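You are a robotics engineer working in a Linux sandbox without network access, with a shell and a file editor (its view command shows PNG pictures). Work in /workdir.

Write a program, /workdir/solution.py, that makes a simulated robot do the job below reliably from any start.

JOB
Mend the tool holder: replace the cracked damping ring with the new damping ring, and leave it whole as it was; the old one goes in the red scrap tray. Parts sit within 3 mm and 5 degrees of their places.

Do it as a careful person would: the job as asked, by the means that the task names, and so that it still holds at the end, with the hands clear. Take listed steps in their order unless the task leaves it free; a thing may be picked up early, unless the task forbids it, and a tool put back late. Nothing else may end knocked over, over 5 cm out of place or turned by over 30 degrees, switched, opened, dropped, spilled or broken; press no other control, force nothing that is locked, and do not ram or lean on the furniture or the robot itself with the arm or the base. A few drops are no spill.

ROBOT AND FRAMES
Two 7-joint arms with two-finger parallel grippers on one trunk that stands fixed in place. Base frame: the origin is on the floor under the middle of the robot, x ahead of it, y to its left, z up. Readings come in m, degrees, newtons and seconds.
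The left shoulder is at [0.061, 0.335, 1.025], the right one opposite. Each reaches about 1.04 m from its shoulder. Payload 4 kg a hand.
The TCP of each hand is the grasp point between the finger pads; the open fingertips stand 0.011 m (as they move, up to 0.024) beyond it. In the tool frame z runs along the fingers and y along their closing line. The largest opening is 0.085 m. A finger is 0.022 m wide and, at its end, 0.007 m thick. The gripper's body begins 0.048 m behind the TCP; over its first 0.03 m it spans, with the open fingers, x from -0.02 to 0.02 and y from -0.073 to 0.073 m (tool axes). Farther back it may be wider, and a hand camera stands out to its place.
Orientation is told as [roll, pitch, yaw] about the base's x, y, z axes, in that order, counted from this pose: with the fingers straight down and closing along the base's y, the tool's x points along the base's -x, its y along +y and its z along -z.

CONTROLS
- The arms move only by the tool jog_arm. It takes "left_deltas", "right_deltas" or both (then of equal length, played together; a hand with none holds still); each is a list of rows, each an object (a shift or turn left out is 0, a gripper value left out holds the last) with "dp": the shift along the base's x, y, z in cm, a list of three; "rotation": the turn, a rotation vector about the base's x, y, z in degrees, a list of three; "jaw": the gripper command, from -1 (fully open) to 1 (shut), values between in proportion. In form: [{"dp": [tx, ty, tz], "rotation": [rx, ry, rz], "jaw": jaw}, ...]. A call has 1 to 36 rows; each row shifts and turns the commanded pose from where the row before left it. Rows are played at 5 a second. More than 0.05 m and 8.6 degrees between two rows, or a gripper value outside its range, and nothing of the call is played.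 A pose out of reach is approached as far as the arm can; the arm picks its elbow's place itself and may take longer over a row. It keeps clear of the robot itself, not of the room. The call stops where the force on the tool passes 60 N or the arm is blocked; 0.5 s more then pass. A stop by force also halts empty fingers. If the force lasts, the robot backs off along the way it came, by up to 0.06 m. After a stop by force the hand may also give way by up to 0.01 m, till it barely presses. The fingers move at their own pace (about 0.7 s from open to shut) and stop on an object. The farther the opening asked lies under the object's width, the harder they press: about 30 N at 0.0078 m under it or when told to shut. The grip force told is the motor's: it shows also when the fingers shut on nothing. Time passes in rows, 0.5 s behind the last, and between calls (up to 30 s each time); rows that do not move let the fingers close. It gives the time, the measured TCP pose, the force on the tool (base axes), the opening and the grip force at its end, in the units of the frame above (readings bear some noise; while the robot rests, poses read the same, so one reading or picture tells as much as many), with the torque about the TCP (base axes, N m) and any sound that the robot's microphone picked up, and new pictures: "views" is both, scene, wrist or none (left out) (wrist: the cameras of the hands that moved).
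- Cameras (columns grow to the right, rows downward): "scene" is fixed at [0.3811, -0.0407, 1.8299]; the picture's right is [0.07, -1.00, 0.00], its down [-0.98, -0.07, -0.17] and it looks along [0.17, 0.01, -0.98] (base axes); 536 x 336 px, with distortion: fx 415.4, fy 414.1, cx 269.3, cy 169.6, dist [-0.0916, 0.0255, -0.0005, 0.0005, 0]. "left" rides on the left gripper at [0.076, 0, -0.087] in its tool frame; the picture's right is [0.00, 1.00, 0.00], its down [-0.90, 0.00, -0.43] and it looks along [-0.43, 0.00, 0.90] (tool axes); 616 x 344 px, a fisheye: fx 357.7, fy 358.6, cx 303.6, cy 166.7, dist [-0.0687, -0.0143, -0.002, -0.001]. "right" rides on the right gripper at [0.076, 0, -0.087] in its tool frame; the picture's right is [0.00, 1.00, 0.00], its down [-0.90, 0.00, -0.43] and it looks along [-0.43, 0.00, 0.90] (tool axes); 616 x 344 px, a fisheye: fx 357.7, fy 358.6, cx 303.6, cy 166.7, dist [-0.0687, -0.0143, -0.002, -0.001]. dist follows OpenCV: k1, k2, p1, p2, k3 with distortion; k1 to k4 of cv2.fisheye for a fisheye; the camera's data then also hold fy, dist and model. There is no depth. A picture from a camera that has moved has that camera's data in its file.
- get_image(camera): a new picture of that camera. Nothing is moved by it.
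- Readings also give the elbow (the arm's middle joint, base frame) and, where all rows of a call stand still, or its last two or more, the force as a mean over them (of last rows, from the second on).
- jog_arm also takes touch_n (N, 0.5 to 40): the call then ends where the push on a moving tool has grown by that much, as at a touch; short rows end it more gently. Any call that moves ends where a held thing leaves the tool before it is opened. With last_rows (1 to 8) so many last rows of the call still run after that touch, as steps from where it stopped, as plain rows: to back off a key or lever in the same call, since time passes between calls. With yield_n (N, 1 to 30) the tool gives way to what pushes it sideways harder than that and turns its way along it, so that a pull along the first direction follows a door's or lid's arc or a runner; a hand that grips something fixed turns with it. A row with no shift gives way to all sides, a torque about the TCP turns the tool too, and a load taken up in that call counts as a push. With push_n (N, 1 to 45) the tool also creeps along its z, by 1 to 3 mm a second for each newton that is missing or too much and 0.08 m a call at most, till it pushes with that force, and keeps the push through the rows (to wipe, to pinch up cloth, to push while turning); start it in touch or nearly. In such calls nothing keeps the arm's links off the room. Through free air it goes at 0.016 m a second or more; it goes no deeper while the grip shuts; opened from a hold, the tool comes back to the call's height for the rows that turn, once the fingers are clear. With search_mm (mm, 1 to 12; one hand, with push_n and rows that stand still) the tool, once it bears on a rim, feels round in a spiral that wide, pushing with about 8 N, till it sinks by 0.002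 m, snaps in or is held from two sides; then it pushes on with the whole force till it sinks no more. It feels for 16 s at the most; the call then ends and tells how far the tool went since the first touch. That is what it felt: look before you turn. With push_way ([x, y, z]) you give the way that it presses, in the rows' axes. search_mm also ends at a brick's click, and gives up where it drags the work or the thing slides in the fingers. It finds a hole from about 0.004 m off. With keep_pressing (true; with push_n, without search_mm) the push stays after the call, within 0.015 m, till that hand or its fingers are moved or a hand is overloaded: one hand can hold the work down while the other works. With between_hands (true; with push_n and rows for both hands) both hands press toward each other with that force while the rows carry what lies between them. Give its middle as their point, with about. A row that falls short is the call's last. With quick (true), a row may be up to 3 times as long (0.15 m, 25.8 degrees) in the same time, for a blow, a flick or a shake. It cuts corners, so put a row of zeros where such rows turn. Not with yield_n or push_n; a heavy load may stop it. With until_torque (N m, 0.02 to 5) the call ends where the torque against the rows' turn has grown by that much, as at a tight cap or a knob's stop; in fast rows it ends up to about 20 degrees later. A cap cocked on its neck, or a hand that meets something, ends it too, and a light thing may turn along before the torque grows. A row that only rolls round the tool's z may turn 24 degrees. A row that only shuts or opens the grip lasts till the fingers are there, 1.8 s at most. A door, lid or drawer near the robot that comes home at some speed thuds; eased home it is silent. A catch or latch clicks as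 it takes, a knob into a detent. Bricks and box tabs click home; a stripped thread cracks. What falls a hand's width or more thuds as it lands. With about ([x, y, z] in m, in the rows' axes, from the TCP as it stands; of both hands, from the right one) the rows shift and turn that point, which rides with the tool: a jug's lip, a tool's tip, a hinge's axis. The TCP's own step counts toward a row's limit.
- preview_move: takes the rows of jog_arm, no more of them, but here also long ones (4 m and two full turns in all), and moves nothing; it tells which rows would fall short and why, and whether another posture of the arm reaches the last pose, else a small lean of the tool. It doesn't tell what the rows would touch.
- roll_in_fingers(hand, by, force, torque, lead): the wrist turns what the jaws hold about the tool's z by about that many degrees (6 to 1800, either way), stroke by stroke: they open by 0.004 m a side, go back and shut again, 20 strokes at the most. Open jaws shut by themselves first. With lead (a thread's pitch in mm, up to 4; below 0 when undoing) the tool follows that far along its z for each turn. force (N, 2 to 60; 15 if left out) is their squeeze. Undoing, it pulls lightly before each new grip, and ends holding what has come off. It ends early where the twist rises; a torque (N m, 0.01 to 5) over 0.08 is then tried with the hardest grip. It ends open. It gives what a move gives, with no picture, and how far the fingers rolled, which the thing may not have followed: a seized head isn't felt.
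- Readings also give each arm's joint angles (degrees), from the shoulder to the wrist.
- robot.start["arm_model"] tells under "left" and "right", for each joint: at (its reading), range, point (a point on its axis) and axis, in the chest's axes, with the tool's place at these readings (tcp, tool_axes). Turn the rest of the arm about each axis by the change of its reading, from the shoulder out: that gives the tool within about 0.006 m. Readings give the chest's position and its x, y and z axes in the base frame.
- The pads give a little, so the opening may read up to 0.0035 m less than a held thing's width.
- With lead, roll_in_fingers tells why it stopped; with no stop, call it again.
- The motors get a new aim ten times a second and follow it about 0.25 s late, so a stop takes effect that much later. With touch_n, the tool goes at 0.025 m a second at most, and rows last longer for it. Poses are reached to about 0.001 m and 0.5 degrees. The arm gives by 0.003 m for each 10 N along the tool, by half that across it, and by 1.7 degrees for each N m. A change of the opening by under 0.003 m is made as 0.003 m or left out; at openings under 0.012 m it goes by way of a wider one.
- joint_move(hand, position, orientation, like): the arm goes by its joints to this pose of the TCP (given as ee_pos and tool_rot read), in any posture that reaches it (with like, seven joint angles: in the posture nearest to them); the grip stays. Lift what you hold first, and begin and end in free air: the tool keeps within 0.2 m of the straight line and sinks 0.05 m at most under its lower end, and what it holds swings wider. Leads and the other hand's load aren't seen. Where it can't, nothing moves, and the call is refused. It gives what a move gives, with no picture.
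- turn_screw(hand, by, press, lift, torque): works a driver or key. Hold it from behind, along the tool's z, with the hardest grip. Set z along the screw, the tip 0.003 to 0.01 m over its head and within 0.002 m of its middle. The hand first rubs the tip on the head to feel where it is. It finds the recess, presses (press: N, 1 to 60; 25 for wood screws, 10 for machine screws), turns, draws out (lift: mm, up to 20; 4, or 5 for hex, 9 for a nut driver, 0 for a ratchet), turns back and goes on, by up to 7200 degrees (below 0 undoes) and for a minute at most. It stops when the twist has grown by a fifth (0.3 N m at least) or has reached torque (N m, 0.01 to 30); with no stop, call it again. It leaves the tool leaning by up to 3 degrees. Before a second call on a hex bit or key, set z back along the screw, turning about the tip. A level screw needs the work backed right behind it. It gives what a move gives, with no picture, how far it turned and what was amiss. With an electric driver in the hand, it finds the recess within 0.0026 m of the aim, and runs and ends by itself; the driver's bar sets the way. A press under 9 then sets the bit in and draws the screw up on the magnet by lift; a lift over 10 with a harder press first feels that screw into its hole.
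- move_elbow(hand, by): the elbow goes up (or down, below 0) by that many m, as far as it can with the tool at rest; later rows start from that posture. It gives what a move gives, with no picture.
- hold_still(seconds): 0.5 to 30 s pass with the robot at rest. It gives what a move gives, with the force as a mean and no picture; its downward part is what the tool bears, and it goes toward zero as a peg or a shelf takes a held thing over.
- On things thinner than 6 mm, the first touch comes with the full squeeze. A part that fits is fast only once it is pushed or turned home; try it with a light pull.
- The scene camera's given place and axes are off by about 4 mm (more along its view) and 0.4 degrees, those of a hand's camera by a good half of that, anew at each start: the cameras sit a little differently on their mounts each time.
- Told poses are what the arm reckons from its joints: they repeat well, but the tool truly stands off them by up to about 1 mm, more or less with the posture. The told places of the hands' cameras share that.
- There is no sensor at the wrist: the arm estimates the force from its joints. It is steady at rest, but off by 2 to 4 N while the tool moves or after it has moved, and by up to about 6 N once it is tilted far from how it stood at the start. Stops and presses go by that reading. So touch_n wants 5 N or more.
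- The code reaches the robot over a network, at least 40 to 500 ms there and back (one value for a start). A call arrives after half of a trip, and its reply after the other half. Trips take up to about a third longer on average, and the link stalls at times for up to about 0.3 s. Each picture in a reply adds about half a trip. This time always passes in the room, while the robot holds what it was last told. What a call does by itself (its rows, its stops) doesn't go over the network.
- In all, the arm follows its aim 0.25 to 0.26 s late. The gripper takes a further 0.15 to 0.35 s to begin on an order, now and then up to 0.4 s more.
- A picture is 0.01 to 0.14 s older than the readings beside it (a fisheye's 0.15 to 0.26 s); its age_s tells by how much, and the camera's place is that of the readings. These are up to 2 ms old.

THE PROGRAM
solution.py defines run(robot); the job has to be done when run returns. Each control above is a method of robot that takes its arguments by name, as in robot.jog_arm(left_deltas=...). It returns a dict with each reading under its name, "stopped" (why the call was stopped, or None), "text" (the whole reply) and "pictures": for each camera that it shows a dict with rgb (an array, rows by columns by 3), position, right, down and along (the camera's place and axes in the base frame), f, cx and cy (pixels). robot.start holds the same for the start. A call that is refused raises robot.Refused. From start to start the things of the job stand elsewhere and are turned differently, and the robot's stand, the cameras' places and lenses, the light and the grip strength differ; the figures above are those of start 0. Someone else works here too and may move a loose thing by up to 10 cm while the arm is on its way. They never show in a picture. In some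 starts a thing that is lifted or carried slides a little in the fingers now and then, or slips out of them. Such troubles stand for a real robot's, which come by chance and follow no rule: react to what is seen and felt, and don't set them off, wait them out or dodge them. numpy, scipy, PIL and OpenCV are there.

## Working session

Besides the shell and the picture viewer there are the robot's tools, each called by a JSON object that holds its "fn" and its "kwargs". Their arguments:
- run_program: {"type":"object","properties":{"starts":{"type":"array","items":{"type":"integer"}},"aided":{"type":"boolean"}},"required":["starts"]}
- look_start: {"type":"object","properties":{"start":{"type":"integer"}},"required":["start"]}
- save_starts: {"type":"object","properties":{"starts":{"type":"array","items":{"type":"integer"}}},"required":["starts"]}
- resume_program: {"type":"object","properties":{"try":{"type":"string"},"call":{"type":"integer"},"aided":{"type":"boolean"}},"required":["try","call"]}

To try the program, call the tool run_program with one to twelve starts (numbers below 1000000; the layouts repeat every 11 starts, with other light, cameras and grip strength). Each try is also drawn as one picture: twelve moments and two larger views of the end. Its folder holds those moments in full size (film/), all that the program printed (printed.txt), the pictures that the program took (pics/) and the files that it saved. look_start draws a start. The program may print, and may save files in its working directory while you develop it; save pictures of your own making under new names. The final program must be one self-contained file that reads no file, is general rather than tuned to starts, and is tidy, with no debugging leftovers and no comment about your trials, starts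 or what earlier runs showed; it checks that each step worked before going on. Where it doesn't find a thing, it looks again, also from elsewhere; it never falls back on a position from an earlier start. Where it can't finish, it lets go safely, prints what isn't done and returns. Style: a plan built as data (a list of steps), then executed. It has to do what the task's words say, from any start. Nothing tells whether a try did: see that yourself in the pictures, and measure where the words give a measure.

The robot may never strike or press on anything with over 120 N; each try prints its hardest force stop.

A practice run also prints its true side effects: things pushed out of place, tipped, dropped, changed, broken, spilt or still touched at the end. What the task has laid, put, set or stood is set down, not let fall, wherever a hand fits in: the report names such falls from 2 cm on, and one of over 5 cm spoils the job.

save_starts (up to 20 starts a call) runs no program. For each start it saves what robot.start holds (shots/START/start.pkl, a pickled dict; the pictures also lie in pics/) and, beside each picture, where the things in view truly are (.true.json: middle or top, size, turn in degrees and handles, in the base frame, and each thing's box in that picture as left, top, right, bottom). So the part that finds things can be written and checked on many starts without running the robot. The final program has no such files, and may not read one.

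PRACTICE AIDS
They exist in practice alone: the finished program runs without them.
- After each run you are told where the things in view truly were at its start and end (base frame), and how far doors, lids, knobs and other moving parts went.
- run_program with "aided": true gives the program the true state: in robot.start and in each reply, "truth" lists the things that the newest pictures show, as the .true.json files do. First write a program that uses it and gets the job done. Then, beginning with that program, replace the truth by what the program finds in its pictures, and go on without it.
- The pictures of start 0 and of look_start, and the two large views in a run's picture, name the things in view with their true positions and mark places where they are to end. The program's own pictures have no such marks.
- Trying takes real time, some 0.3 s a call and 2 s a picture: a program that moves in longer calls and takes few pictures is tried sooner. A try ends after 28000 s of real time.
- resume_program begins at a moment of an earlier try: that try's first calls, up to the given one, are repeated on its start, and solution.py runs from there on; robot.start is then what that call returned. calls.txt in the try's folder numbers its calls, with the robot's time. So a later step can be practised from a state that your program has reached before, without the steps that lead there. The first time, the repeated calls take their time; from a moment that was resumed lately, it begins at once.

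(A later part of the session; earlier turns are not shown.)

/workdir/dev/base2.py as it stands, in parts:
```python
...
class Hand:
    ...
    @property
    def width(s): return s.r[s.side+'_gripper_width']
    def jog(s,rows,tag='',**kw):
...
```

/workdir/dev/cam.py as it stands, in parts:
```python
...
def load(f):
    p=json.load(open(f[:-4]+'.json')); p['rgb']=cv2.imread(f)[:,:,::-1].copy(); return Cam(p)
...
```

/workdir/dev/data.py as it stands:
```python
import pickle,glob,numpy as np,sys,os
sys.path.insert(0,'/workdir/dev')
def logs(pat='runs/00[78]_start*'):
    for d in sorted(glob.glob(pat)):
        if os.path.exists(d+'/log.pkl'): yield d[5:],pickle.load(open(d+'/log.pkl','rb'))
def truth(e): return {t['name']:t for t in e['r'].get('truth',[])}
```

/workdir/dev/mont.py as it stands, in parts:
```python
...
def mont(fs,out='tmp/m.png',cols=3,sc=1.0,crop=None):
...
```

View /workdir/tmp/m.png

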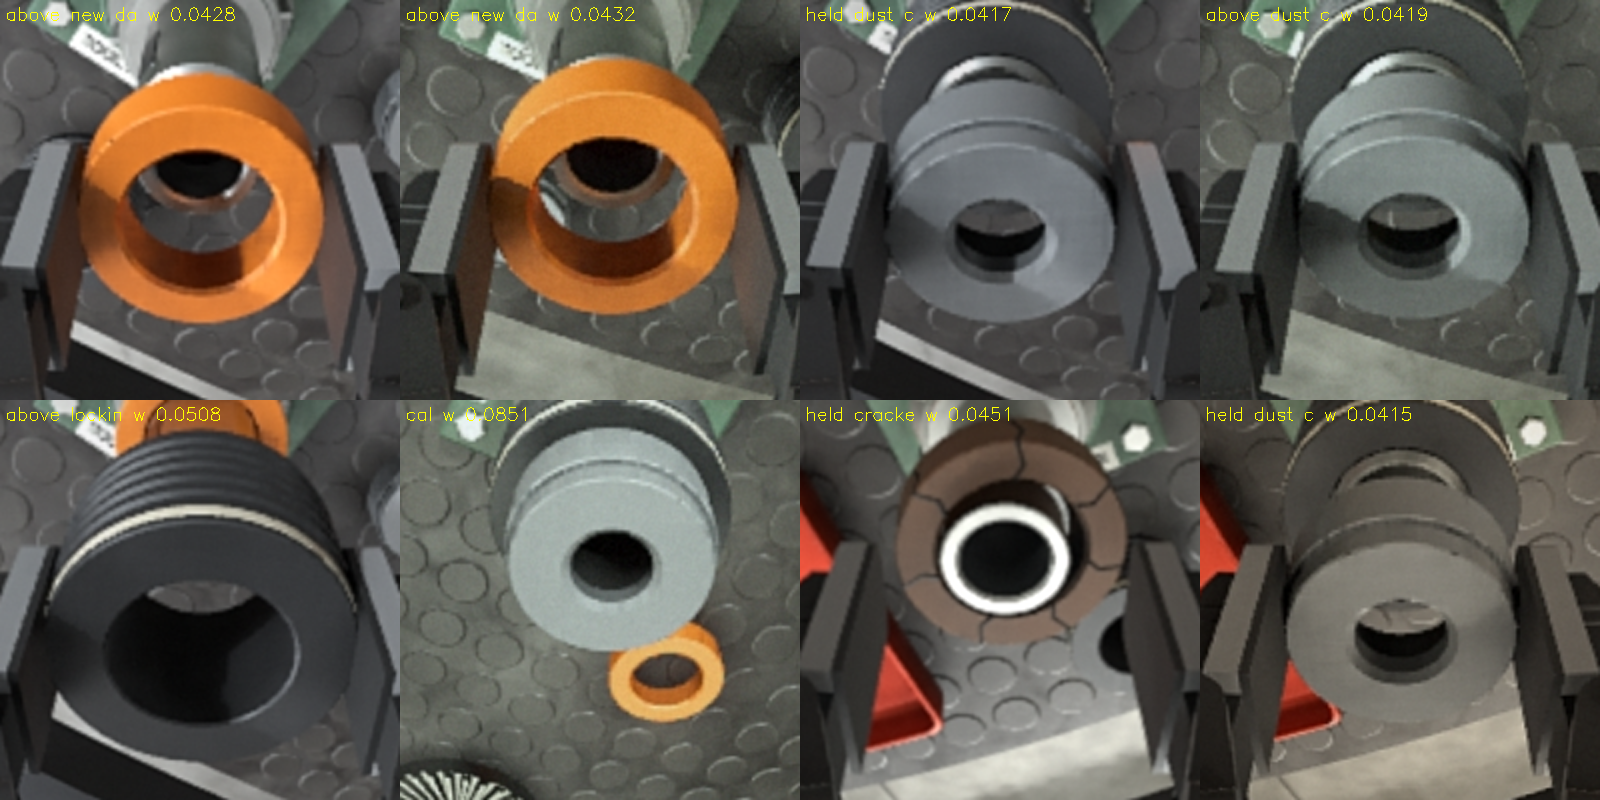

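```bash
cd /workdir && cat > dev/vis.py <<'E'
from dataclasses import dataclass
import cv2, numpy as np
MM=1e-3
UP=np.array([0.,0.,1.])
def unit(v): return v/np.maximum(np.linalg.norm(v,axis=-1,keepdims=True),1e-9)

@dataclass(frozen=True)
class Part:
    name:str
    radius:float
    half:float
    bores:tuple
    lines:tuple
    tint:tuple=None

RING=((24,6.5,'edge',1),(24,-6.5,'edge',1),(15.5,6.5,'edge',1),(15.5,-6.5,'edge',1),(20,6.5,'face',1),(20,-6.5,'face',1),(24,0,'face',1))
CAP=Part('dust cap',21*MM,10*MM,(8.5*MM,13*MM),((20.7,10,'edge',1),(21,-10,'edge',1),(8.5,10,'edge',1),(8,6,'hole',2),(13,-10,'hole',1),(21,4,'groove',1),(14,10,'face',1),(17,-10,'face',1)))
SLEEVE=Part('locking sleeve',26*MM,17.5*MM,(15.5*MM,15.5*MM),((25.7,17.5,'edge',.5),(26,-17.5,'edge',.5),(15.5,17.5,'hole',1.5),(15.5,-17.5,'hole',1.5),(26,14,'band',2),(21,17.5,'face',1),(21,-17.5,'face',1)))
OLD=Part('cracked damping ring',24*MM,6.5*MM,(15.5*MM,15.5*MM),RING,(31,0.15,0.6))
NEW=Part('new damping ring',24*MM,6.5*MM,(15.5*MM,15.5*MM),RING,(52,0.45,3))
PARTS={p.name:p for p in (CAP,SLEEVE,OLD,NEW)}

class Picture:
    def __init__(s,shot,shift=(0,0,0)):
        s.origin=np.array(shot['position'],float)+shift
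        u,_,v=np.linalg.svd(np.array([shot['right'],shot['down'],shot['along']],float)); s.axes=u@v
        s.focal=np.array([shot['f'],shot['fy']]); s.middle=np.array([shot['cx'],shot['cy']]); s.dist=shot['dist']; s.fisheye=shot['model']=='fisheye'
        s.rgb=shot['rgb']
        logs=np.log(cv2.GaussianBlur(shot['rgb'].astype(np.float32),(0,0),0.6)+12)
        logs-=np.median(logs[np.ptp(logs,axis=2)<0.3],axis=0)
        s.light=logs.mean(2); s.chroma=np.dstack([logs[...,0]-logs[...,1],logs[...,1]-logs[...,2]])
        s.cache={}
    def project(s,P):
        q=((P-s.origin)@s.axes.T).astype(np.float32)
        x,y,z=q[...,0],q[...,1],q[...,2]
        if s.fisheye:
            r=np.hypot(x,y)+1e-9; t=np.arctan2(r,z); t2=np.minimum(t*t,2); k=s.dist
            g=t*(1+t2*(k[0]+t2*(k[1]+t2*(k[2]+t2*k[3]))))/r
            x,y=x*g,y*g
        else:
            x,y=x/z,y/z; r2=x*x+y*y; k1,k2,p1,p2,k3=s.dist
            g=1+r2*(k1+r2*(k2+r2*k3))
            x,y=x*g+2*p1*x*y+p2*(r2+2*x*x),y*g+p1*(r2+2*y*y)+2*p2*x*y
        return np.stack([x*s.focal[0]+s.middle[0],y*s.focal[1]+s.middle[1]],-1).astype(np.float32)
    def tinted(s,tint):
        c=cv2.GaussianBlur(s.chroma,(0,0),0.8)
        sat=np.linalg.norm(c,axis=2)
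        if tint is None: return np.clip((0.22-sat)/0.1,0,1)
        hue=np.degrees(np.arctan2(c[...,1],c[...,0]))
        return np.clip((16-abs(hue-tint[0]))/7,0,1)*np.clip(np.minimum(sat/tint[1],tint[2]/(sat+1e-6))*3-2,0,1)
    def layers(s,part,blur):
        key=(part.name,round(blur,1))
        if key not in s.cache:
            s.cache[key]=cv2.GaussianBlur(np.dstack([s.light,s.chroma,s.tinted(part.tint)]).astype(np.float32),(0,0),max(key[1],0.3))
        return s.cache[key]

def sample(im,uv): return cv2.remap(im,uv[...,0],uv[...,1],cv2.INTER_LINEAR,borderMode=cv2.BORDER_REPLICATE)

def outline(part,eye,centres,axes,n):
    """local geometry"""
    to=eye-centres
    high=np.sum(to*axes,1,keepdims=True)
    out=to-high*axes; far=np.linalg.norm(out,axis=1,keepdims=True)+1e-9
    e1=out/far; e2=np.cross(axes,e1)
    t=(np.arange(n)+0.5)*2*np.pi/n; cos,sin=np.cos(t),np.sin(t)
    radial=cos[:,None]*e1[:,None]+sin[:,None]*e2[:,None]
    tangent=-sin[:,None]*e1[:,None]+cos[:,None]*e2[:,None]
    lid=np.sign(high)*part.half; bore=np.where(high>0,*part.bores); open_=abs(high)>part.half
    for r,h,kind,w in part.lines:
        r,h=r*MM,h*MM
        P=centres[:,None]+h*axes[:,None]+r*radial
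        seen=open_&(abs(h-lid)<1e-4)
        if r>part.radius-MM: seen=seen|(far*cos>r)
        else:
            k=(lid-h)/(high-h+1e-12)
            seen=seen|open_&(np.hypot(r*cos+k*(far-r*cos),r*sin*(1-k))<bore)
        across=np.cross(tangent,unit(eye-P))*np.sign(high-h)[...,None]
        yield kind,P,across,seen*(w*2*np.pi*r/n)
    c=np.minimum(part.radius/far,1); m=n//8
    for side in (-1,1):
        radial=c*e1+side*np.sqrt(1-c*c)*e2
        P=(centres+part.radius*radial)[:,None]+((np.arange(m)+.5)*2/m-1)[:,None]*part.half*axes[:,None]
        yield 'edge',P,radial[:,None]*np.linalg.norm(np.cross(axes[:,None],unit(eye-P)),axis=2,keepdims=True),(far>part.radius)*np.full(m,2*part.half/m)

BASE=dict(edge=.6,hole=.8,band=.5,groove=.1)
def score(part,pic,centres,axes,scale,oval=None,parts=False):
    dist=np.linalg.norm(centres.mean(0)-pic.origin)
    scale=max(scale,0.9*dist/pic.focal[0])
    im=pic.layers(part,0.6*scale*pic.focal[0]/dist)
    total=0; info=[]
    for kind,P,across,w in outline(part,pic.origin,centres,axes,32 if scale>1.5*MM else 64):
        if not w.any(): info.append(0); continue
        if oval is not None: P=centres[:,None]+(P-centres[:,None])@oval
        size=np.linalg.norm(across,axis=2)
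        uv=pic.project(P)
        w=w*size*np.all((uv>2)&(uv<np.array(im.shape[1::-1])-3),axis=2)
        if kind=='face':
            e=sample(im,uv)[...,3]; e=2*e-1 if part.tint else e-1
        else:
            reach=scale+(1*MM if kind in('band','groove') else 0)
            step=pic.project(P+across*(reach/(size[...,None]+1e-9)))-uv
            a,b=sample(im,uv+step),sample(im,uv-step)
            if kind=='edge': e=np.linalg.norm((a-b)[...,:4 if part.tint else 3],axis=2)
            elif kind=='hole': e=np.maximum((a-b)[...,0],0)
            else:
                m=sample(im,uv)[...,0]
                e=np.maximum(m-np.maximum(a,b)[...,0] if kind=='band' else np.minimum(a,b)[...,0]-m,0)
            e=np.log1p(e/0.1)-BASE[kind]
        v=np.sum(e*w,1); total=total+v; info.append(v)
    k=2*np.pi*part.radius
    return np.array([np.mean(i) for i in info])/k if parts else total/k

def refine(part,pics,centre,axis,spread,tilt,oval=None,n=120,rounds=12,seed=0):
    rng=np.random.default_rng(seed)
    e1=unit(np.cross(axis,[0.3,0.7,0.1])); e2=np.cross(axis,e1)
    spread=np.broadcast_to(spread,3)
    mean=np.zeros(5); span=np.r_[spread,np.radians([tilt,tilt])]+1e-9; cov=np.eye(5)
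    for k in range(rounds):
        x=rng.multivariate_normal(mean,cov,n); x[0]=mean
        c=centre+x[:,:3]*span[:3]; a=unit(axis+x[:,3:4]*span[3]*e1+x[:,4:]*span[4]*e2)
        scale=max(0.4*MM,min(2*MM,0.6*spread.max())*0.75**k)
        s=sum(score(part,p,c,a,scale,oval) for p in pics)/len(pics)
        best=x[np.argsort(-s)[:n//6]]
        d=best-mean; mean=best.mean(0); cov=0.25*cov+0.75*d.T@d/len(d)
    c=centre+mean[:3]*span[:3]; a=unit(axis+mean[3]*span[3]*e1+mean[4]*span[4]*e2)
    return c,a,float(sum(score(part,p,c[None],a[None],0.4*MM,oval)[0] for p in pics)/len(pics))

def draw(part,pic,c,a,sc=3,half=75,oval=None):
    im=cv2.resize(pic.rgb[:,:,::-1],None,fx=sc,fy=sc,interpolation=cv2.INTER_CUBIC)
    for kind,P,_,w in outline(part,pic.origin,c[None],a[None],48):
        if kind=='face': continue
        if oval is not None: P=c+(P-c)@oval
        for u in pic.project(P)[0][np.broadcast_to(w,P.shape[:2])[0]>0]: cv2.circle(im,tuple(((u+.5)*sc-.5).round().astype(int).tolist()),1,dict(edge=(0,255,0),hole=(0,0,255),band=(255,0,255),groove=(255,255,0))[kind],-1)
    u=pic.project(c)*sc
    return cv2.getRectSubPix(im,(2*half*sc,2*half*sc),(float(u[0]),float(u[1])))
E
cat > dev/t1.py <<'E'
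import sys,time; sys.path.insert(0,'dev')
from data import *; from mont import mont; from vis import *
np.set_printoptions(precision=1,suppress=True,linewidth=200)
tag,name=sys.argv[1],[p for p in PARTS if p.startswith(sys.argv[2])][0]; part=PARTS[name]
ims=[]
for d,L in logs('runs/008_*'):
    for e in [e for e in L if e['tag'].startswith(tag)][:1]:
        t=truth(e).get(name)
        if t is None: continue
        pic=Picture(e['r']['pictures'][e['side']]); t0=time.time()
        c,a,s=refine(part,[pic],np.array(t['centre']),UP,3*MM,4)
        print(d,(c-t['centre'])*1000,np.degrees(a[:2]),t['tilt'],round(s,2),round(time.time()-t0,2))
        ims.append(draw(part,pic,c,a,2,95))
mont(ims,cols=4)
E
python3 dev/t1.py 'held dust' dust
```

```text
008_start11 [-0.9 -1.  -3.2] [-5.  -3.6] 0 1.36 0.32
008_start12 [-3.1 -1.4 -4.1] [-4.1 -3.7] 0 1.42 0.31
008_start2 [ -5.1  -1.4 -11.2] [-5.4 -0.4] 0 1.2 0.3
008_start3 [-2.5  2.4 -1.9] [-5.4  2.4] 0 1.33 0.3
008_start5 [ 0.1  0.9 -0.2] [-2.2 -2.6] 0 1.35 0.3
008_start6 [-4.3  1.2 -2. ] [-2.2  0.2] 0 0.76 0.31
008_start7 [-1.4 -0.8 -4.7] [-4.8  2.4] 0 1.41 0.3
008_start9 [-2.2  0.2 -4.9] [-4.5  2.9] 0 1.44 0.3
```

View /workdir/tmp/m.png

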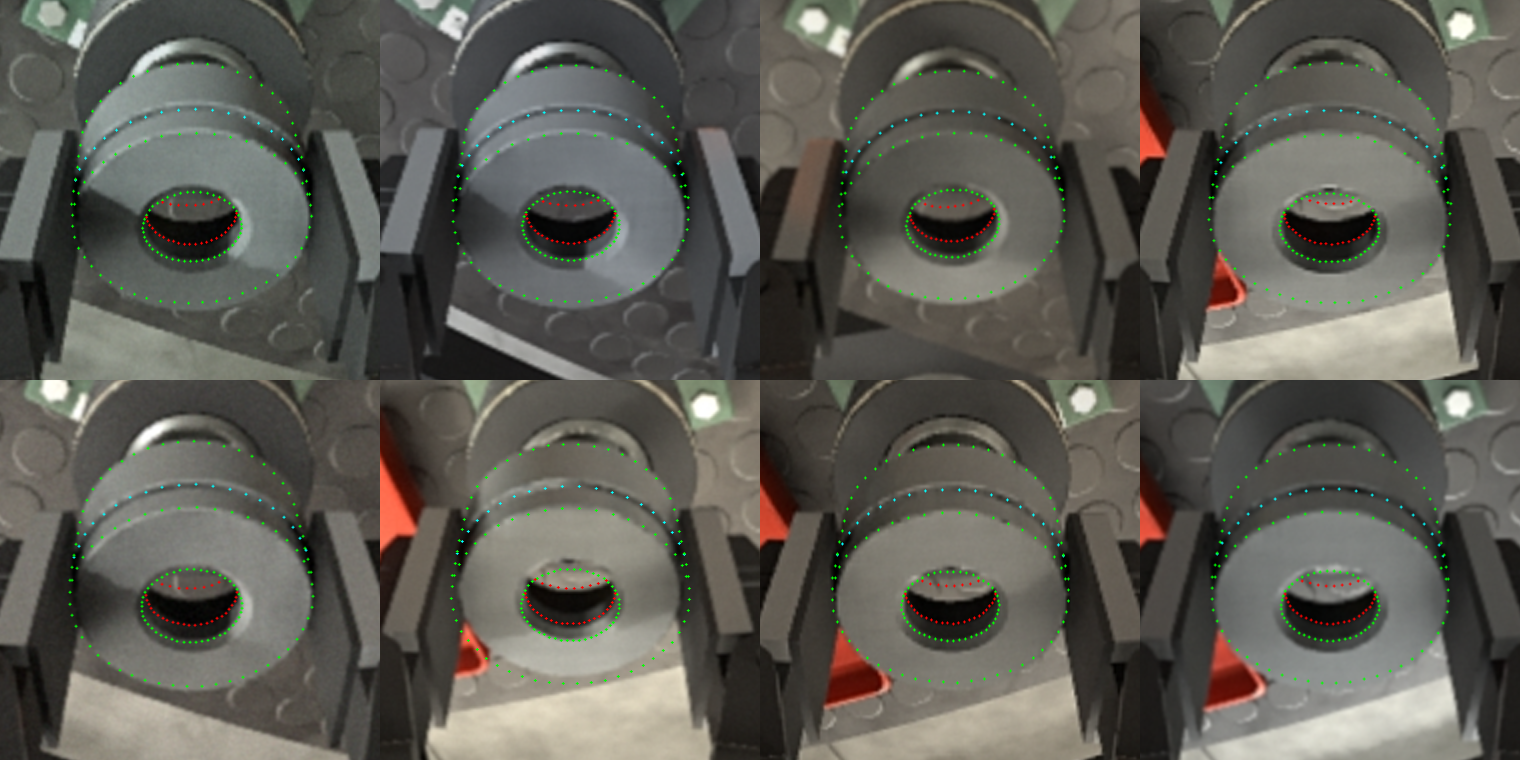

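```bash
cd /workdir && cat > dev/calmat.py <<'E'
import sys,time; sys.path.insert(0,'dev')
from data import *; from vis import *
from scipy.optimize import minimize
from scipy.spatial.transform import Rotation as Rot
np.set_printoptions(precision=2,suppress=True,linewidth=200)
def toolR(r,side): return Rot.from_euler('xyz',r[side+'_tool_rot'],degrees=True).as_matrix()@np.diag([-1,1,-1])
def mk(e,x=None):
    p=Picture(e['r']['pictures'][e['side']]); p.R=toolR(e['r'],e['side']); p.o0=p.origin.copy(); p.a0=p.axes.copy()
    if x is not None: setx(p,x)
    return p
def setx(p,x):
    p.origin=p.o0+p.R@x[:3]*MM; p.axes=p.a0@Rot.from_rotvec(p.R@x[3:6],degrees=True).as_matrix().T
if __name__=='__main__':
  out={}
  for d,L in logs('runs/008_*'):
    es=[e for e in L if e['tag'] in('cal','far','find dust c','parked dust c','parked lockin')]
    pics=[mk(e) for e in es]; c=np.array(truth(es[1])['dust cap']['centre'])
    g=np.arange(-0.17,0.17,0.001); X,Y=np.meshgrid(g,g); P=np.dstack([X+c[0],Y+c[1],X*0+0.85])
    def run(blur,x0):
        hp=[np.clip(cv2.GaussianBlur(p.light,(0,0),blur)-cv2.GaussianBlur(p.light,(0,0),blur*3),-0.1*1.5/blur,0.1*1.5/blur).astype(np.float32) for p in pics]
        def f(x):
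            ims=[];ms=[]
            for p,h in zip(pics,hp):
                setx(p,x); uv=p.project(P); m=(uv[...,0]>5)&(uv[...,0]<610)&(uv[...,1]>5)&(uv[...,1]<200)&(np.hypot(X,Y)>0.07)
                ims.append(sample(h,uv)*m)
            S=sum(ims); return -float(((S*S)-sum(i*i for i in ims)).sum())
        r=minimize(f,x0,method='Powell',options=dict(xtol=0.03,ftol=1e-4,direc=np.diag([1,1,1,.2,.2,.2]))); return r.x,r.fun
    x,_=run(2.5,np.zeros(6)); x,s=run(1.0,x)
    out[d]=x; print(d,x,round(s,1),flush=True)
  pickle.dump(out,open('tmp/cal.pkl','wb'))
E
time python3 dev/calmat.py
```

```text
008_start11 [-5.34 -3.66  3.65 -0.05  0.39  0.02] -625.0
008_start12 [-0.52 -0.74 -0.5  -0.03  0.06 -0.34] -484.2
008_start2 [ 3.6  -0.94 -1.61  0.09  0.18  0.59] -283.7
008_start3 [-0.36  2.82  2.2   0.05 -0.05  0.24] -340.7
008_start5 [-1.86 -1.73  4.74 -0.34 -0.27 -0.1 ] -465.0
008_start6 [ 3.36  1.82 -3.27 -0.02 -0.01 -0.05] -407.7
008_start7 [-0.44 -0.09 -0.81  0.12 -0.27 -0.07] -407.8
008_start9 [-1.5  -1.01  0.1  -0.09 -0.    0.14] -610.8
real	5m25.487s
user	5m45.009s
sys	0m22.485s
```

```bash
cd /workdir && cat > dev/emap.py <<'E'
import sys; sys.path.insert(0,'dev')
from calmat import *; from mont import mont
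cal=pickle.load(open('tmp/cal.pkl','rb'))
# mean radial look of each part: rectified on its top plane, turned so that the camera is up
rows=[]
for name,tags,z in [('dust cap',('cal',),0.974),('dust cap',('parked dust c',),0.87),('locking sleeve',('parked lockin',),0.885),('new damping ring',('find new da',),0.863)]:
    acc=[];ang=[]
    for d,L in logs('runs/008_*'):
        for e in L:
            if e['tag'] not in tags or name not in truth(e): continue
            p=mk(e,cal[d]); c=np.array(truth(e)[name]['centre']); c[2]=z
            if tags!=('cal',) and truth(e)[name]['centre'][2]>0.9: continue
            e1=p.origin-c; an=np.degrees(np.arctan2(np.hypot(*e1[:2]),e1[2])); 
            if tags!=('cal',) and an>45: continue
            ang.append(an); e1[2]=0; e1=unit(e1); e2=np.cross(UP,e1)
            g=(np.arange(700)-349.5)*0.0001; A,B=np.meshgrid(g,-g)
            im=sample(p.light.astype(np.float32),p.project(c+B[...,None]*e1+A[...,None]*e2))
            if acc:
                ref=np.mean(acc,0); hp=lambda i:(cv2.GaussianBlur(i,(0,0),3)-cv2.GaussianBlur(i,(0,0),15))
                r=cv2.matchTemplate(hp(im),hp(ref)[100:600,100:600],cv2.TM_CCORR); _,_,_,l=cv2.minMaxLoc(r[70:131,70:131]); sh=np.array(l)-30
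                im=cv2.warpAffine(im,np.float32([[1,0,-sh[0]],[0,1,-sh[1]]]),(700,700),borderMode=cv2.BORDER_REPLICATE)
            else: sh=np.zeros(2)
            acc.append(im); ang[-1]=(an,*sh)
    m=np.mean(acc,0); print(name,len(acc),np.mean(ang,0),np.std(ang,0))
    G=np.mean([np.hypot(cv2.Sobel(cv2.GaussianBlur(i,(0,0),2),-1,1,0),cv2.Sobel(cv2.GaussianBlur(i,(0,0),2),-1,0,1)) for i in acc],0)
    from scipy.signal import find_peaks
    sh=np.mean(ang,0)[1:]
    for lab,pr,o in(('across',G[335:365].mean(0),sh[0]),('along(+=far from camera)',G[:,335:365].mean(1),sh[1])):
        k,_=find_peaks(pr,prominence=0.015); print('  ',lab,[(round(float(i-349.5+o)/10,1),round(float(pr[i]),2)) for i in k])
    rows.append(cv2.resize(cv2.cvtColor(np.vstack([np.clip(m*90+130,0,255),np.clip(np.sqrt(G)*400,0,255)]).astype(np.uint8),cv2.COLOR_GRAY2BGR),None,fx=.55,fy=.55,interpolation=cv2.INTER_AREA))
mont(rows,cols=4)
E
python3 dev/emap.py
```

```text
dust cap 24 [ 33.73 -15.08  -0.33] [ 0.65 11.15 15.4 ]
   across [(-23.5, 0.12), (-19.6, 0.29), (-7.2, 0.7), (7.5, 0.65), (9.3, 0.17), (19.9, 0.34), (22.5, 0.12), (26.2, 0.12), (31.9, 0.15)]
   along(+=far from camera) [(-33.8, 0.51), (-28.8, 0.37), (-22.7, 0.18), (-21.7, 0.15), (-19.1, 0.19), (-7.7, 1.19), (-3.5, 0.19), (0.4, 0.11), (4.0, 0.31), (6.9, 0.34), (9.6, 0.12), (15.6, 0.03), (20.0, 0.19)]
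dust cap 8 [ 31.45 -10.12  -0.12] [ 0.51 10.68 14.47]
   across [(-32.0, 0.05), (-28.4, 0.1), (-26.9, 0.09), (-19.0, 0.3), (-6.8, 0.81), (7.3, 0.75), (9.5, 0.15), (19.7, 0.29), (21.6, 0.11)]
   along(+=far from camera) [(-31.5, 0.06), (-28.4, 0.26), (-24.0, 0.16), (-23.0, 0.16), (-19.6, 0.29), (-8.0, 1.17), (0.8, 0.12), (3.8, 0.58), (6.5, 0.35), (9.2, 0.17), (19.3, 0.23), (24.0, 0.05), (25.8, 0.06), (32.3, 0.06)]
locking sleeve 8 [ 32.61 -13.25 -12.12] [ 0.66 15.59 18.68]
   across [(-26.2, 0.09), (-14.9, 0.26), (-13.7, 0.27), (-10.7, 0.13), (3.9, 0.07), (8.6, 0.12), (15.3, 0.23), (16.2, 0.23), (26.1, 0.07), (32.6, 0.05)]
   along(+=far from camera) [(-35.9, 0.06), (-34.9, 0.12), (-32.4, 0.12), (-31.6, 0.1), (-30.8, 0.13), (-29.9, 0.13), (-29.1, 0.14), (-28.2, 0.18), (-27.2, 0.73), (-25.7, 0.6), (-24.5, 0.22), (-14.4, 0.92), (-7.8, 0.08), (-4.2, 0.11), (-0.3, 0.07), (4.4, 0.13), (10.7, 0.09), (15.6, 0.25), (26.8, 0.16), (32.5, 0.15)]
new damping ring 11 [ 27.06 -14.73  -1.64] [ 8.05 17.49 11.62]
   across [(-30.3, 0.1), (-24.7, 0.12), (-22.7, 0.24), (-15.4, 0.23), (-13.6, 0.29), (-11.5, 0.15), (-8.0, 0.11), (-1.1, 0.11), (2.2, 0.09), (16.3, 0.28), (25.3, 0.25), (28.0, 0.08)]
   along(+=far from camera) [(-32.6, 0.09), (-27.2, 0.08), (-23.6, 0.43), (-14.9, 0.52), (-7.7, 0.08), (2.1, 0.11), (5.3, 0.11), (7.6, 0.12), (15.2, 0.27), (24.4, 0.28)]
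```

View /workdir/tmp/m.png

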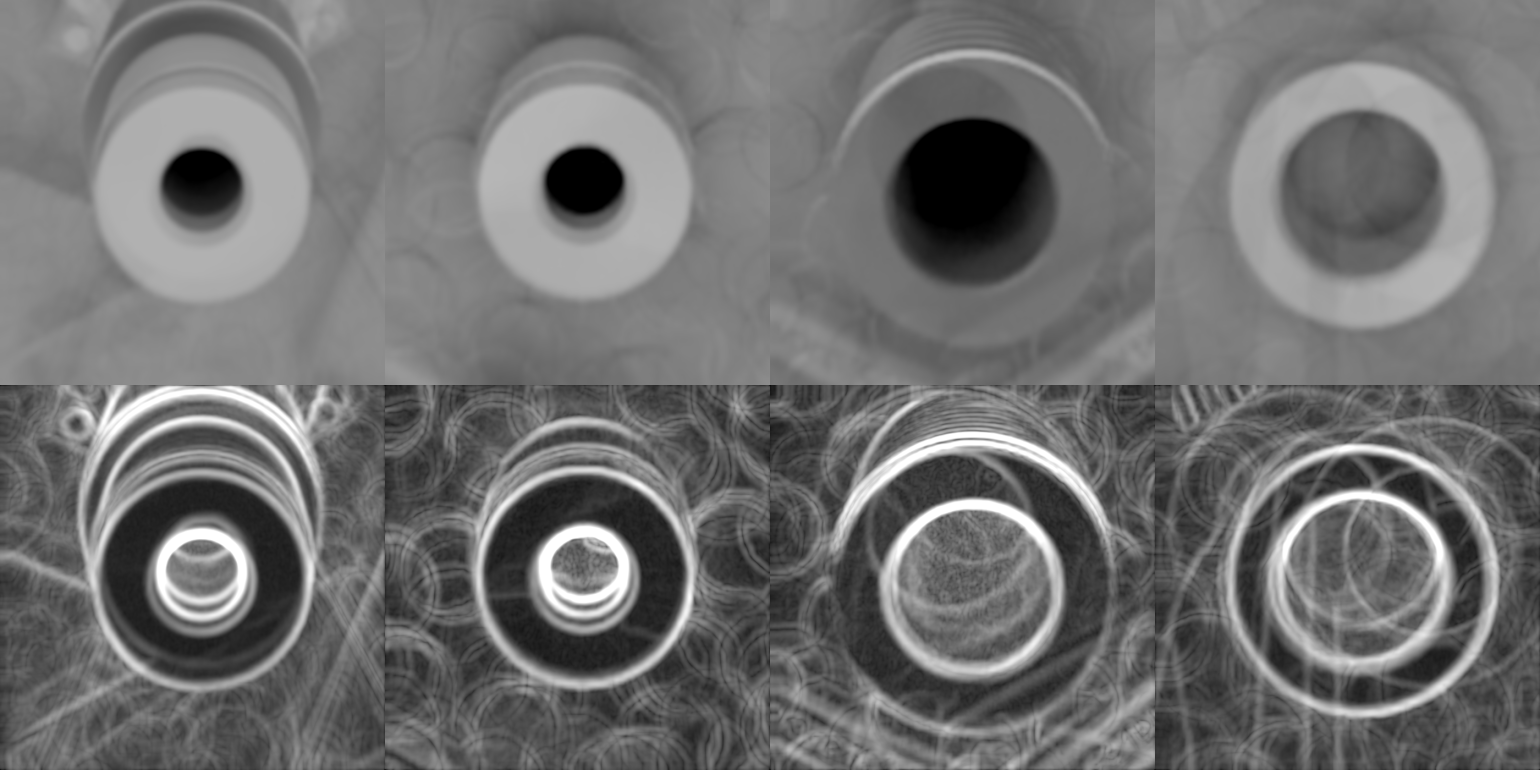

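```bash
cd /workdir && cat > dev/geo.py <<'E'
import sys; sys.path.insert(0,'dev')
from calmat import *; import dataclasses as dc
cal=pickle.load(open('tmp/cal.pkl','rb'))
def views(name,tags):
    V=[]
    for d,L in logs('runs/008_*'):
        for e in L:
            t=truth(e).get(name)
            if t and e['tag'] in tags and t['tilt']==0: V.append([mk(e,cal[d]),np.array(t['centre'],float),e['tag']])
    return V
def tune(part,V,idx):
    for it in range(3):
        for v in V: v[1]=refine(part,[v[0]],v[1],UP,[1.2*MM,1.2*MM,0],0,n=40,rounds=7)[0]
        lines=list(part.lines)
        for i in idx:
            r,h,k,w=lines[i]; best=[]
            for dr in np.arange(-.8,.81,.2):
                for dh in ([0] if abs(h*MM)>=part.half-1e-5 else np.arange(-1.2,1.21,.4)):
                    q=dc.replace(part,lines=((r+dr,h+dh,k,w),))
                    best.append((np.mean([score(q,v[0],v[1][None],UP[None],0.4*MM,parts=True)[0] for v in V[it%2::2]]),round(r+dr,1),round(h+dh,1)))
            s,r,h=max(best); lines[i]=(r,h,k,w); print((float(r),float(h),k,round(float(s),2)),end=' ')
        print(flush=True); part=dc.replace(part,lines=tuple(lines))
cap=dc.replace(CAP,radius=20.5*MM,bores=(9.6*MM,13*MM),lines=((19.7,10,'edge',1),(21,-10,'edge',1),(7.5,8.6,'edge',1),(9.3,10,'edge',.5),(7.5,4.4,'hole',1),(20.3,4.4,'hole',1)))
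tune(cap,views(CAP.name,('cal','parked dust c','grip','held dust c','above dust c'))[::2],range(6))
sl=dc.replace(SLEEVE,lines=((25.5,17.5,'edge',.5),(26,-17.5,'edge',.5),(15.5,17.5,'hole',1.5),(26,14,'band',2)))
tune(sl,[v for v in views(SLEEVE.name,('parked lockin','find lockin','held lockin','above lockin','low lockin')) if abs(v[1][2]-0.936)>0.002],range(4))
E
time python3 dev/geo.py
```

```text
(19.7, 10.0, 'edge', 0.36) (21.0, -10.0, 'edge', 0.17) (7.7, 8.6, 'edge', 0.35) (8.5, 10.0, 'edge', 0.1) (6.9, 5.6, 'hole', 0.17) (20.5, 4.8, 'hole', 0.0) 
(19.5, 10.0, 'edge', 0.4) (21.0, -10.0, 'edge', 0.14) (7.7, 8.6, 'edge', 0.34) (7.9, 10.0, 'edge', 0.13) (6.9, 6.8, 'hole', 0.19) (20.5, 4.4, 'hole', -0.06) 
(19.5, 10.0, 'edge', 0.38) (20.8, -10.0, 'edge', 0.17) (7.7, 8.6, 'edge', 0.34) (7.7, 10.0, 'edge', 0.12) (7.7, 8.0, 'hole', 0.23) (20.5, 4.8, 'hole', -0.0) 
(26.3, 17.5, 'edge', 0.17) (25.8, -17.5, 'edge', 0.06) (15.3, 17.5, 'hole', 0.47) (25.8, 13.6, 'band', 0.96) 
(26.5, 17.5, 'edge', 0.22) (25.8, -17.5, 'edge', 0.06) (15.3, 17.5, 'hole', 0.49) (26.0, 14.4, 'band', 0.99) 
(26.3, 17.5, 'edge', 0.21) (25.6, -17.5, 'edge', 0.06) (15.3, 17.5, 'hole', 0.48) (25.8, 14.0, 'band', 0.98) 
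real	0m37.682s
user	0m36.318s
sys	0m1.531s
```

```bash
cd /workdir && python3 - <<'E'
s=open('dev/vis.py').read()
s=s.replace("(8.5*MM,13*MM),((20.7,10,'edge',1),(21,-10,'edge',1),(8.5,10,'edge',1),(8,6,'hole',2),(13,-10,'hole',1),(21,4,'groove',1),","(8*MM,13*MM),((19.6,10,'edge',1.5),(20.9,-10,'edge',1),(7.6,8.6,'edge',1),(7.5,4.4,'hole',1),(13,-10,'hole',1),")
s=s.replace("(25.7,17.5,'edge',.5),(26,-17.5,'edge',.5),(15.5,17.5,'hole',1.5),(15.5,-17.5,'hole',1.5),(26,14,'band',2)","(25.8,17.5,'edge',.7),(25.8,-17.5,'edge',.7),(15.3,17.5,'hole',1.5),(15.3,-17.5,'hole',1.5),(25.8,14,'band',1.5)")
s=s.replace("seen=open_&(abs(h-lid)<1e-4)","seen=open_&(abs(h-lid)<2*MM)").replace("if r>part.radius-MM:","if r>part.radius-2*MM:")
s=s.replace("x=rng.multivariate_normal(mean,cov,n); x[0]=mean","x=rng.multivariate_normal(mean,cov,n*(4 if k==0 else 1)); x[0]=mean")
open('dev/vis.py','w').write(s)
E
cat > dev/t2.py <<'E'
import sys; sys.path.insert(0,'dev')
from calmat import *; from mont import mont
np.set_printoptions(precision=1,suppress=True,linewidth=200)
cal=pickle.load(open('tmp/cal.pkl','rb'))
name=[p for p in PARTS if p.startswith(sys.argv[1])][0]; part=PARTS[name]
rng=np.random.default_rng(1); ims=[]
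for tag in sys.argv[2:]:
  E=[]
  for d,L in logs('runs/008_*'):
    for e in [e for e in L if e['tag'].startswith(tag)]:
        t=truth(e).get(name)
        if t is None or t['tilt']>1: continue
        p=mk(e,cal[d]); w=e['r'][e['side']+'_gripper_width']; oval=None
        if tag[:4] in('held','abov','over','low ','grip'):
            if np.linalg.norm(np.array(t['centre'])-e['r'][e['side']+'_ee_pos'])>0.025: continue
            if part.tint: k=min(1,(w+0.0005)/0.048); oval=p.R@np.diag([1+(1-k)*float(os.environ.get('OV',1)),k,1])@p.R.T
        c,a,s=refine(part,[p],np.array(t['centre'])+rng.normal(0,1.5*MM,3),UP,3*MM,4,oval)
        E.append(np.r_[p.R.T@(c-t['centre'])*1000,np.degrees(p.R.T@a)[:2],s*10]); ims.append((np.linalg.norm(E[-1][:5]),draw(part,p,c,a,2,95,oval)))
        cv2.putText(ims[-1][1],d[4:]+tag+str(E[-1].round()),(2,15),0,.45,(0,255,255))
  E=np.array(E); print(tag,len(E),'median',np.median(E,0),'sd',E.std(0),'minscore',E[:,5].min().round(1))
ims.sort(key=lambda i:-i[0]); mont([i[1] for i in ims[:4]],'tmp/m_%s.png'%name[:3],cols=4)
E
(python3 dev/t2.py dust cal 'parked dust' 'held dust' 'above dust' 'fitted dust'; python3 dev/t2.py new 'find new' 'held new' 'above new' 'fitted new') > tmp/a.txt & (python3 dev/t2.py lock 'parked lock' 'held lock' 'above lock' 'fitted lock';  python3 dev/t2.py crack 'find crack' 'parked crack') > tmp/b.txt; wait; cat tmp/a.txt tmp/b.txt; python3 -c "
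import cv2,numpy as np
cv2.imwrite('tmp/m.png',np.vstack([cv2.imread('tmp/m_%s.png'%n) for n in ('dus','loc','new','cra')]))"
```

```text
cal 24 median [-0.2 -0.5 -0.4 -0.3 -0.3 18.9] sd [1.7 1.3 2.  0.5 0.6 2.5] minscore 11.9
parked dust 8 median [-0.9 -0.8  0.4  0.3 -0.4 18.9] sd [1.1 1.3 1.8 0.4 0.4 1. ] minscore 16.9
held dust 14 median [-1.6 -0.8  1.9  0.8 -0.7 11.8] sd [2.1 1.4 2.2 3.4 1.8 2.1] minscore 8.3
above dust 5 median [-1.3 -0.6  0.2  0.5 -0.6 14.5] sd [1.4 1.5 1.4 1.5 2.  1.1] minscore 11.9
fitted dust 4 median [-0.3 -0.9 -0.2 -0.2 -0.5 17.7] sd [1.5 1.6 1.5 1.4 2.  1.1] minscore 16.4
find new 9 median [-1.2 -0.5  1.4  1.5  0.  44.4] sd [3.5 4.6 1.2 0.7 0.8 4.7] minscore 29.7
held new 5 median [-5.   0.1  4.5 -1.4 -0.1 36.8] sd [1.2 1.3 1.8 1.5 0.7 2.2] minscore 31.4
above new 4 median [-4.5 -0.9  3.2 -2.6  0.1 35.2] sd [1.9 1.  1.9 1.3 0.5 3.9] minscore 26.7
fitted new 4 median [-1.4 -0.5  0.7  9.4  0.1 21.5] sd [1.1 0.8 1.4 3.  1.7 0.5] minscore 20.9
parked lock 8 median [-0.5  0.2  1.2  1.3 -0.5 18.7] sd [1.5 1.5 1.9 0.6 0.8 1.1] minscore 16.9
held lock 13 median [ 0.2 -0.5 -0.6 -0.4 -0.1 18.3] sd [1.8 1.5 2.1 1.2 0.9 2.1] minscore 15.2
above lock 5 median [-0.5 -0.8 -0.2  0.5 -0.1 19. ] sd [1.5 1.2 1.7 1.2 1.7 1.6] minscore 17.5
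fitted lock 5 median [-0.9 -1.2 -0.5  0.3  0.1  6.9] sd [1.3 1.9 2.4 2.2 1.9 1. ] minscore 5.1
find crack 11 median [-2.5 -0.2  4.7  3.8  0.5 20.8] sd [1.4 1.3 1.9 1.3 1.3 0.8] minscore 19.7
parked crack 5 median [-3.5 -0.8  4.1  2.4 -0.5 43.9] sd [1.3 1.3 1.  1.5 0.4 0.5] minscore 42.8
```

View /workdir/tmp/m.png

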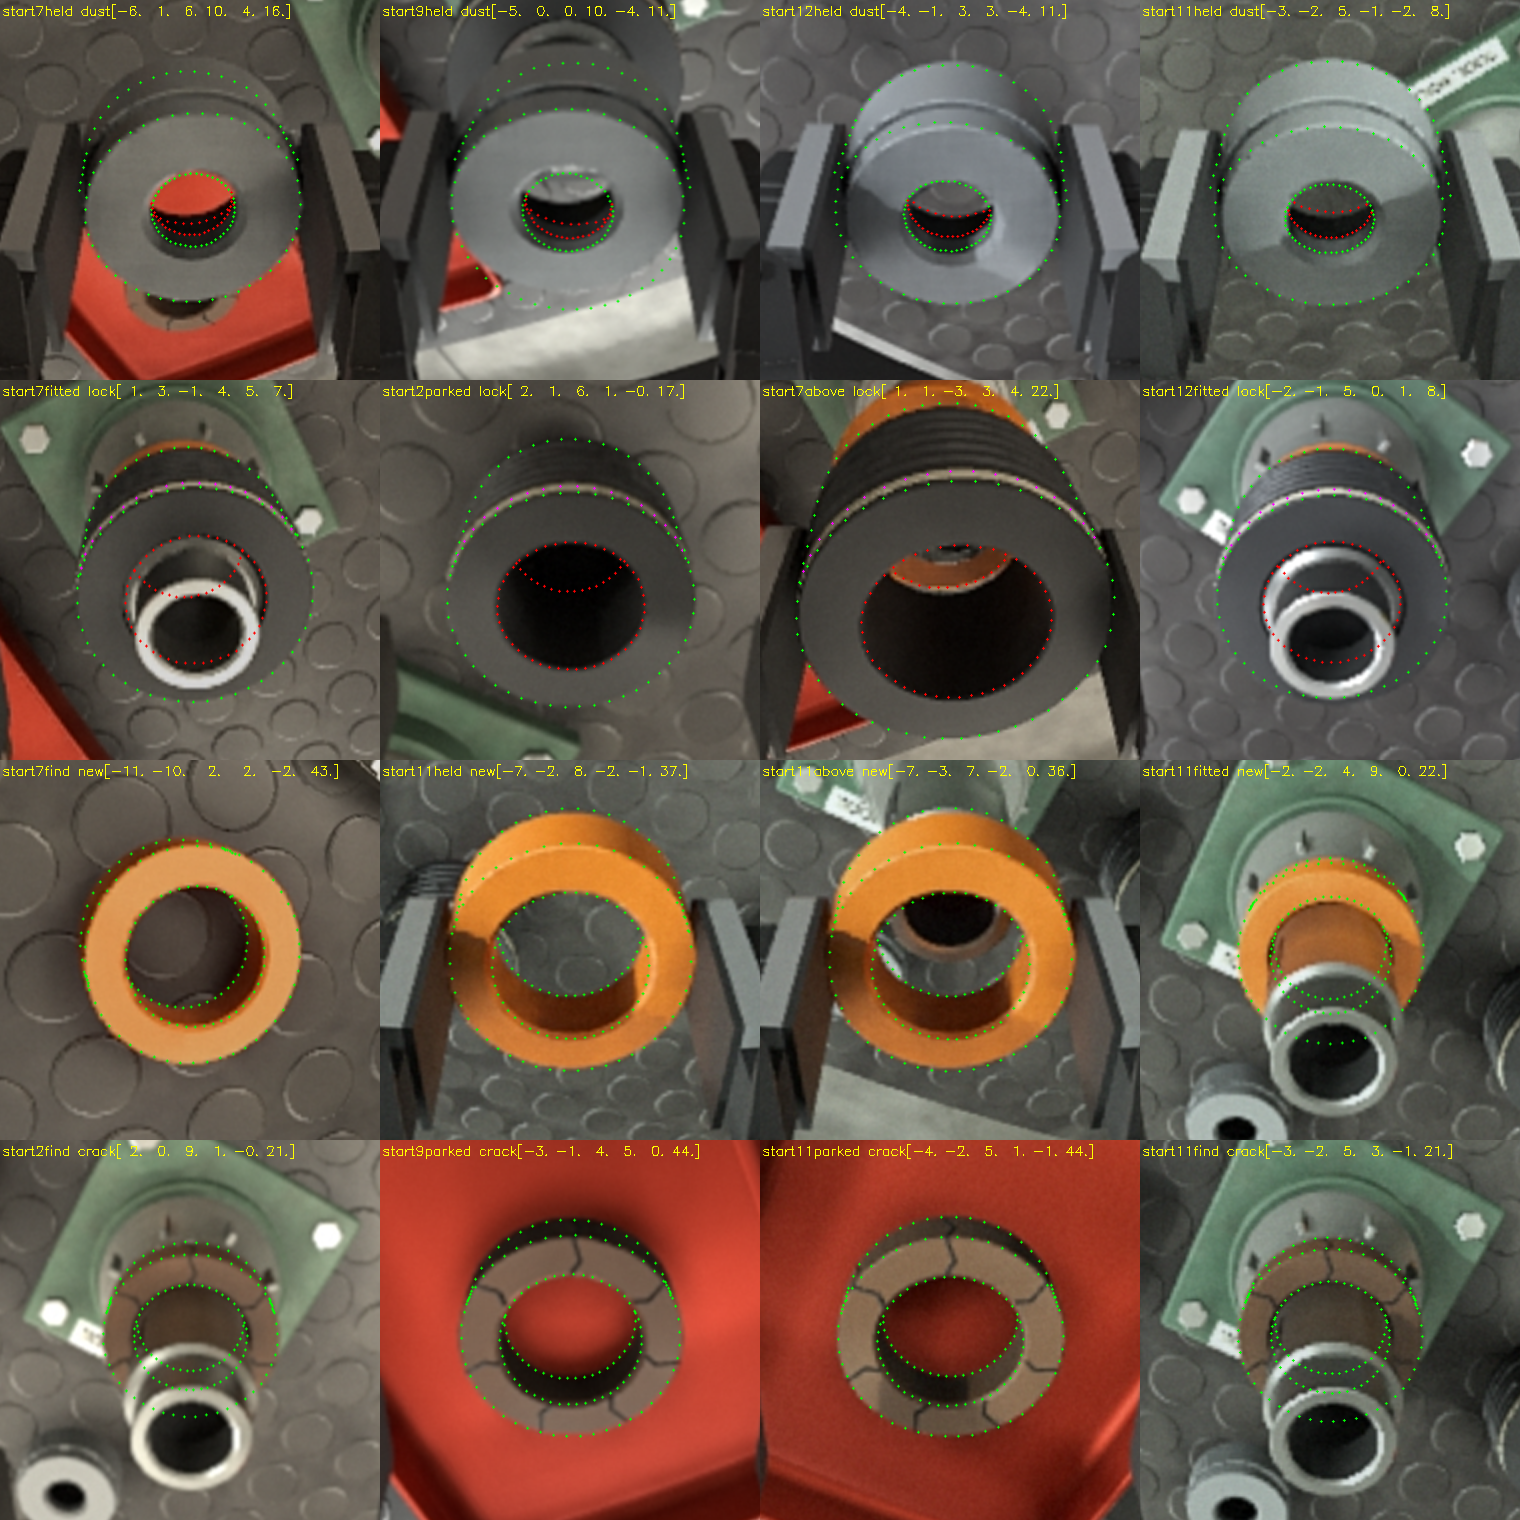

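```bash
cd /workdir && python3 - <<'E'
s=open('dev/vis.py').read()
s=s.replace("(13,-10,'hole',1)","(UB,-10,'edge',1)").replace("RING=(","import os\nUB=float(os.environ.get('UB',13)); RI=float(os.environ.get('RI',15.1)); RO=float(os.environ.get('RO',23.9))\nRING=(")
s=s.replace("(24,6.5,'edge',1),(24,-6.5,'edge',1),(15.5,6.5,'edge',1),(15.5,-6.5,'edge',1)","(RO,6.5,'edge',1),(RO,-6.5,'edge',1),(RI,6.5,'edge',1),(RI,-6.5,'edge',1)")
open('dev/vis.py','w').write(s)
E
cat > dev/calcap.py <<'E'
import sys; sys.path.insert(0,'dev')
from calmat import *
out={}
for d,L in logs():
    es=[e for e in L if e['tag']=='cal']; 
    if len(es)<3: continue
    c=np.array(truth(es[0])['dust cap']['centre']); A=[];b=[]
    for e in es:
        p=mk(e); m,a,s=refine(CAP,[p],c,UP,4*MM,0,rounds=14)
        A.append(np.c_[np.eye(3)[:,:2],-p.R]); b.append(m-[0,0,c[2]])
    A=np.vstack(A); b=np.concatenate(b); x=np.linalg.lstsq(A,b,rcond=None)[0]
    out[d]=np.r_[x[2:]*1000,0,0,0]; print(d,out[d][:3],'axis err',(x[:2]-c[:2])*1000,'res',np.abs(A@x-b).max().round(5)*1000)
pickle.dump(out,open('tmp/cal.pkl','wb'))
E
python3 dev/calcap.py; sed -i "s/logs('runs\/008_\*')/logs(os.environ.get('RUNS','runs\/008_*'))/" dev/t2.py
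for ub in 12.5 13 13.5 14.5; do echo UB $ub; UB=$ub python3 dev/t2.py dust 'held dust' 'low dust'; done > tmp/a.txt &
for ov in 0.3 0.7 1; do echo OV $ov; OV=$ov python3 dev/t2.py new 'held new' 'above new'; done > tmp/b.txt; python3 dev/t2.py new 'find new' >> tmp/b.txt;  python3 dev/t2.py crack 'parked crack' >> tmp/b.txt; python3 dev/t2.py lock 'parked lock' 'held lock' >> tmp/b.txt; wait; cat tmp/a.txt tmp/b.txt
```

```text
007_start1 [ 2.67 -0.34 -1.81] axis err [-0.12  0.2 ] res 0.39
007_start10 [ 0.53 -0.66 -2.13] axis err [-0.92  0.55] res 0.87
007_start2 [ 2.26 -2.02 -6.12] axis err [ 0.77 -1.1 ] res 0.45
007_start3 [-0.31  1.62  2.9 ] axis err [-1.35  0.31] res 0.19
007_start4 [-0.31 -2.56 -1.18] axis err [-0.73 -0.67] res 0.36000000000000004
007_start5 [-4.38  2.96  5.99] axis err [ 2.73 -0.32] res 0.61
007_start7 [-1.08 -0.28  0.49] axis err [-0.53 -1.82] res 0.49
007_start8 [ 0.98 -1.03 -3.94] axis err [-0.12 -0.61] res 0.17
007_start9 [-3.9  -0.82  0.79] axis err [-0.52  3.06] res 0.82
008_start11 [-1.7  -2.28  1.49] axis err [-0.87  0.82] res 0.3
008_start12 [-0.51 -0.03 -0.05] axis err [-1.69 -0.33] res 0.29
008_start2 [ 2.07 -1.78 -5.97] axis err [ 0.57 -1.31] res 0.62
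008_start3 [-0.35  1.8   2.89] axis err [-1.52  0.29] res 0.3
008_start5 [-2.17  0.06  4.54] axis err [0.37 0.38] res 0.39
008_start6 [ 3.82  2.09 -3.39] axis err [-1.11 -1.86] res 0.55
008_start7 [-0.73 -0.11  0.37] axis err [-0.43 -1.83] res 0.36000000000000004
008_start9 [-1.29 -0.97  0.88] axis err [-0.73  0.94] res 0.69
UB 12.5
held dust 14 median [-1.2 -0.4  1.3  1.9 -0.3 14.1] sd [1.6 1.1 1.9 1.6 1.4 2.1] minscore 10.0
low dust 8 median [-0.9 -0.2  0.8  1.6  0.2 18. ] sd [0.8 0.7 0.8 1.4 0.4 2.8] minscore 13.4
UB 13
held dust 14 median [-1.1 -0.4  1.3  1.7 -0.4 14.7] sd [1.4 1.1 1.7 1.3 1.5 2.1] minscore 10.7
low dust 8 median [-0.6 -0.2  0.7  1.3  0.2 18.9] sd [0.9 0.7 0.8 1.4 0.5 3. ] minscore 14.0
UB 13.5
held dust 14 median [-1.  -0.4  1.1  1.2 -0.4 15.3] sd [1.4 1.1 1.6 1.5 1.5 2.1] minscore 10.9
low dust 8 median [-0.7 -0.2  0.7  1.   0.2 19.5] sd [0.8 0.7 0.8 0.4 0.3 3.1] minscore 14.4
UB 14.5
held dust 14 median [-0.7 -0.4  1.1 -0.1  0.  15.6] sd [1.2 1.1 1.2 1.3 1.7 2.3] minscore 10.8
low dust 8 median [-0.5 -0.2  0.4 -0.1  0.2 19.3] sd [0.8 0.7 0.8 0.8 0.3 3.1] minscore 14.4
OV 0.3
held new 5 median [-2.3  0.2  2.2  1.5 -0.4 39. ] sd [0.6 0.9 0.4 0.5 0.6 1. ] minscore 37.8
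above new 4 median [-2.8 -0.3  1.9  1.3 -0.6 38.6] sd [1.1 0.6 0.4 0.1 0.3 3.5] minscore 31.1
OV 0.7
held new 5 median [-3.7  0.2  3.4 -0.2 -0.  36.7] sd [0.7 0.8 0.4 0.9 0.7 1.6] minscore 33.2
above new 4 median [-3.3 -0.3  2.4 -1.1 -0.5 35.7] sd [1.  0.5 0.7 0.8 0.7 4.1] minscore 27.0
OV 1
held new 5 median [-3.9  0.2  4.  -1.4  0.3 34.7] sd [0.7 0.8 0.8 0.8 0.8 2. ] minscore 29.8
above new 4 median [-4.2 -0.3  3.2 -2.2 -0.3 33.8] sd [1.2 0.5 0.8 1.2 1.  4. ] minscore 25.0
find new 9 median [-0.2 -0.3  1.8  1.7 -0.  45. ] sd [3.5 4.7 1.  1.  1.  5. ] minscore 29.1
parked crack 5 median [-1.7 -0.7  3.4  4.8 -0.1 42.7] sd [1.2 1.1 0.6 1.  0.3 0.7] minscore 41.6
parked lock 8 median [-0.2  0.7  1.4  1.2 -0.3 18.7] sd [0.6 1.1 0.6 0.5 0.9 1.1] minscore 16.9
held lock 13 median [ 0.4 -0.1 -0.4 -0.5 -0.  18.3] sd [1.  1.2 0.6 1.2 0.9 2.1] minscore 15.2
```

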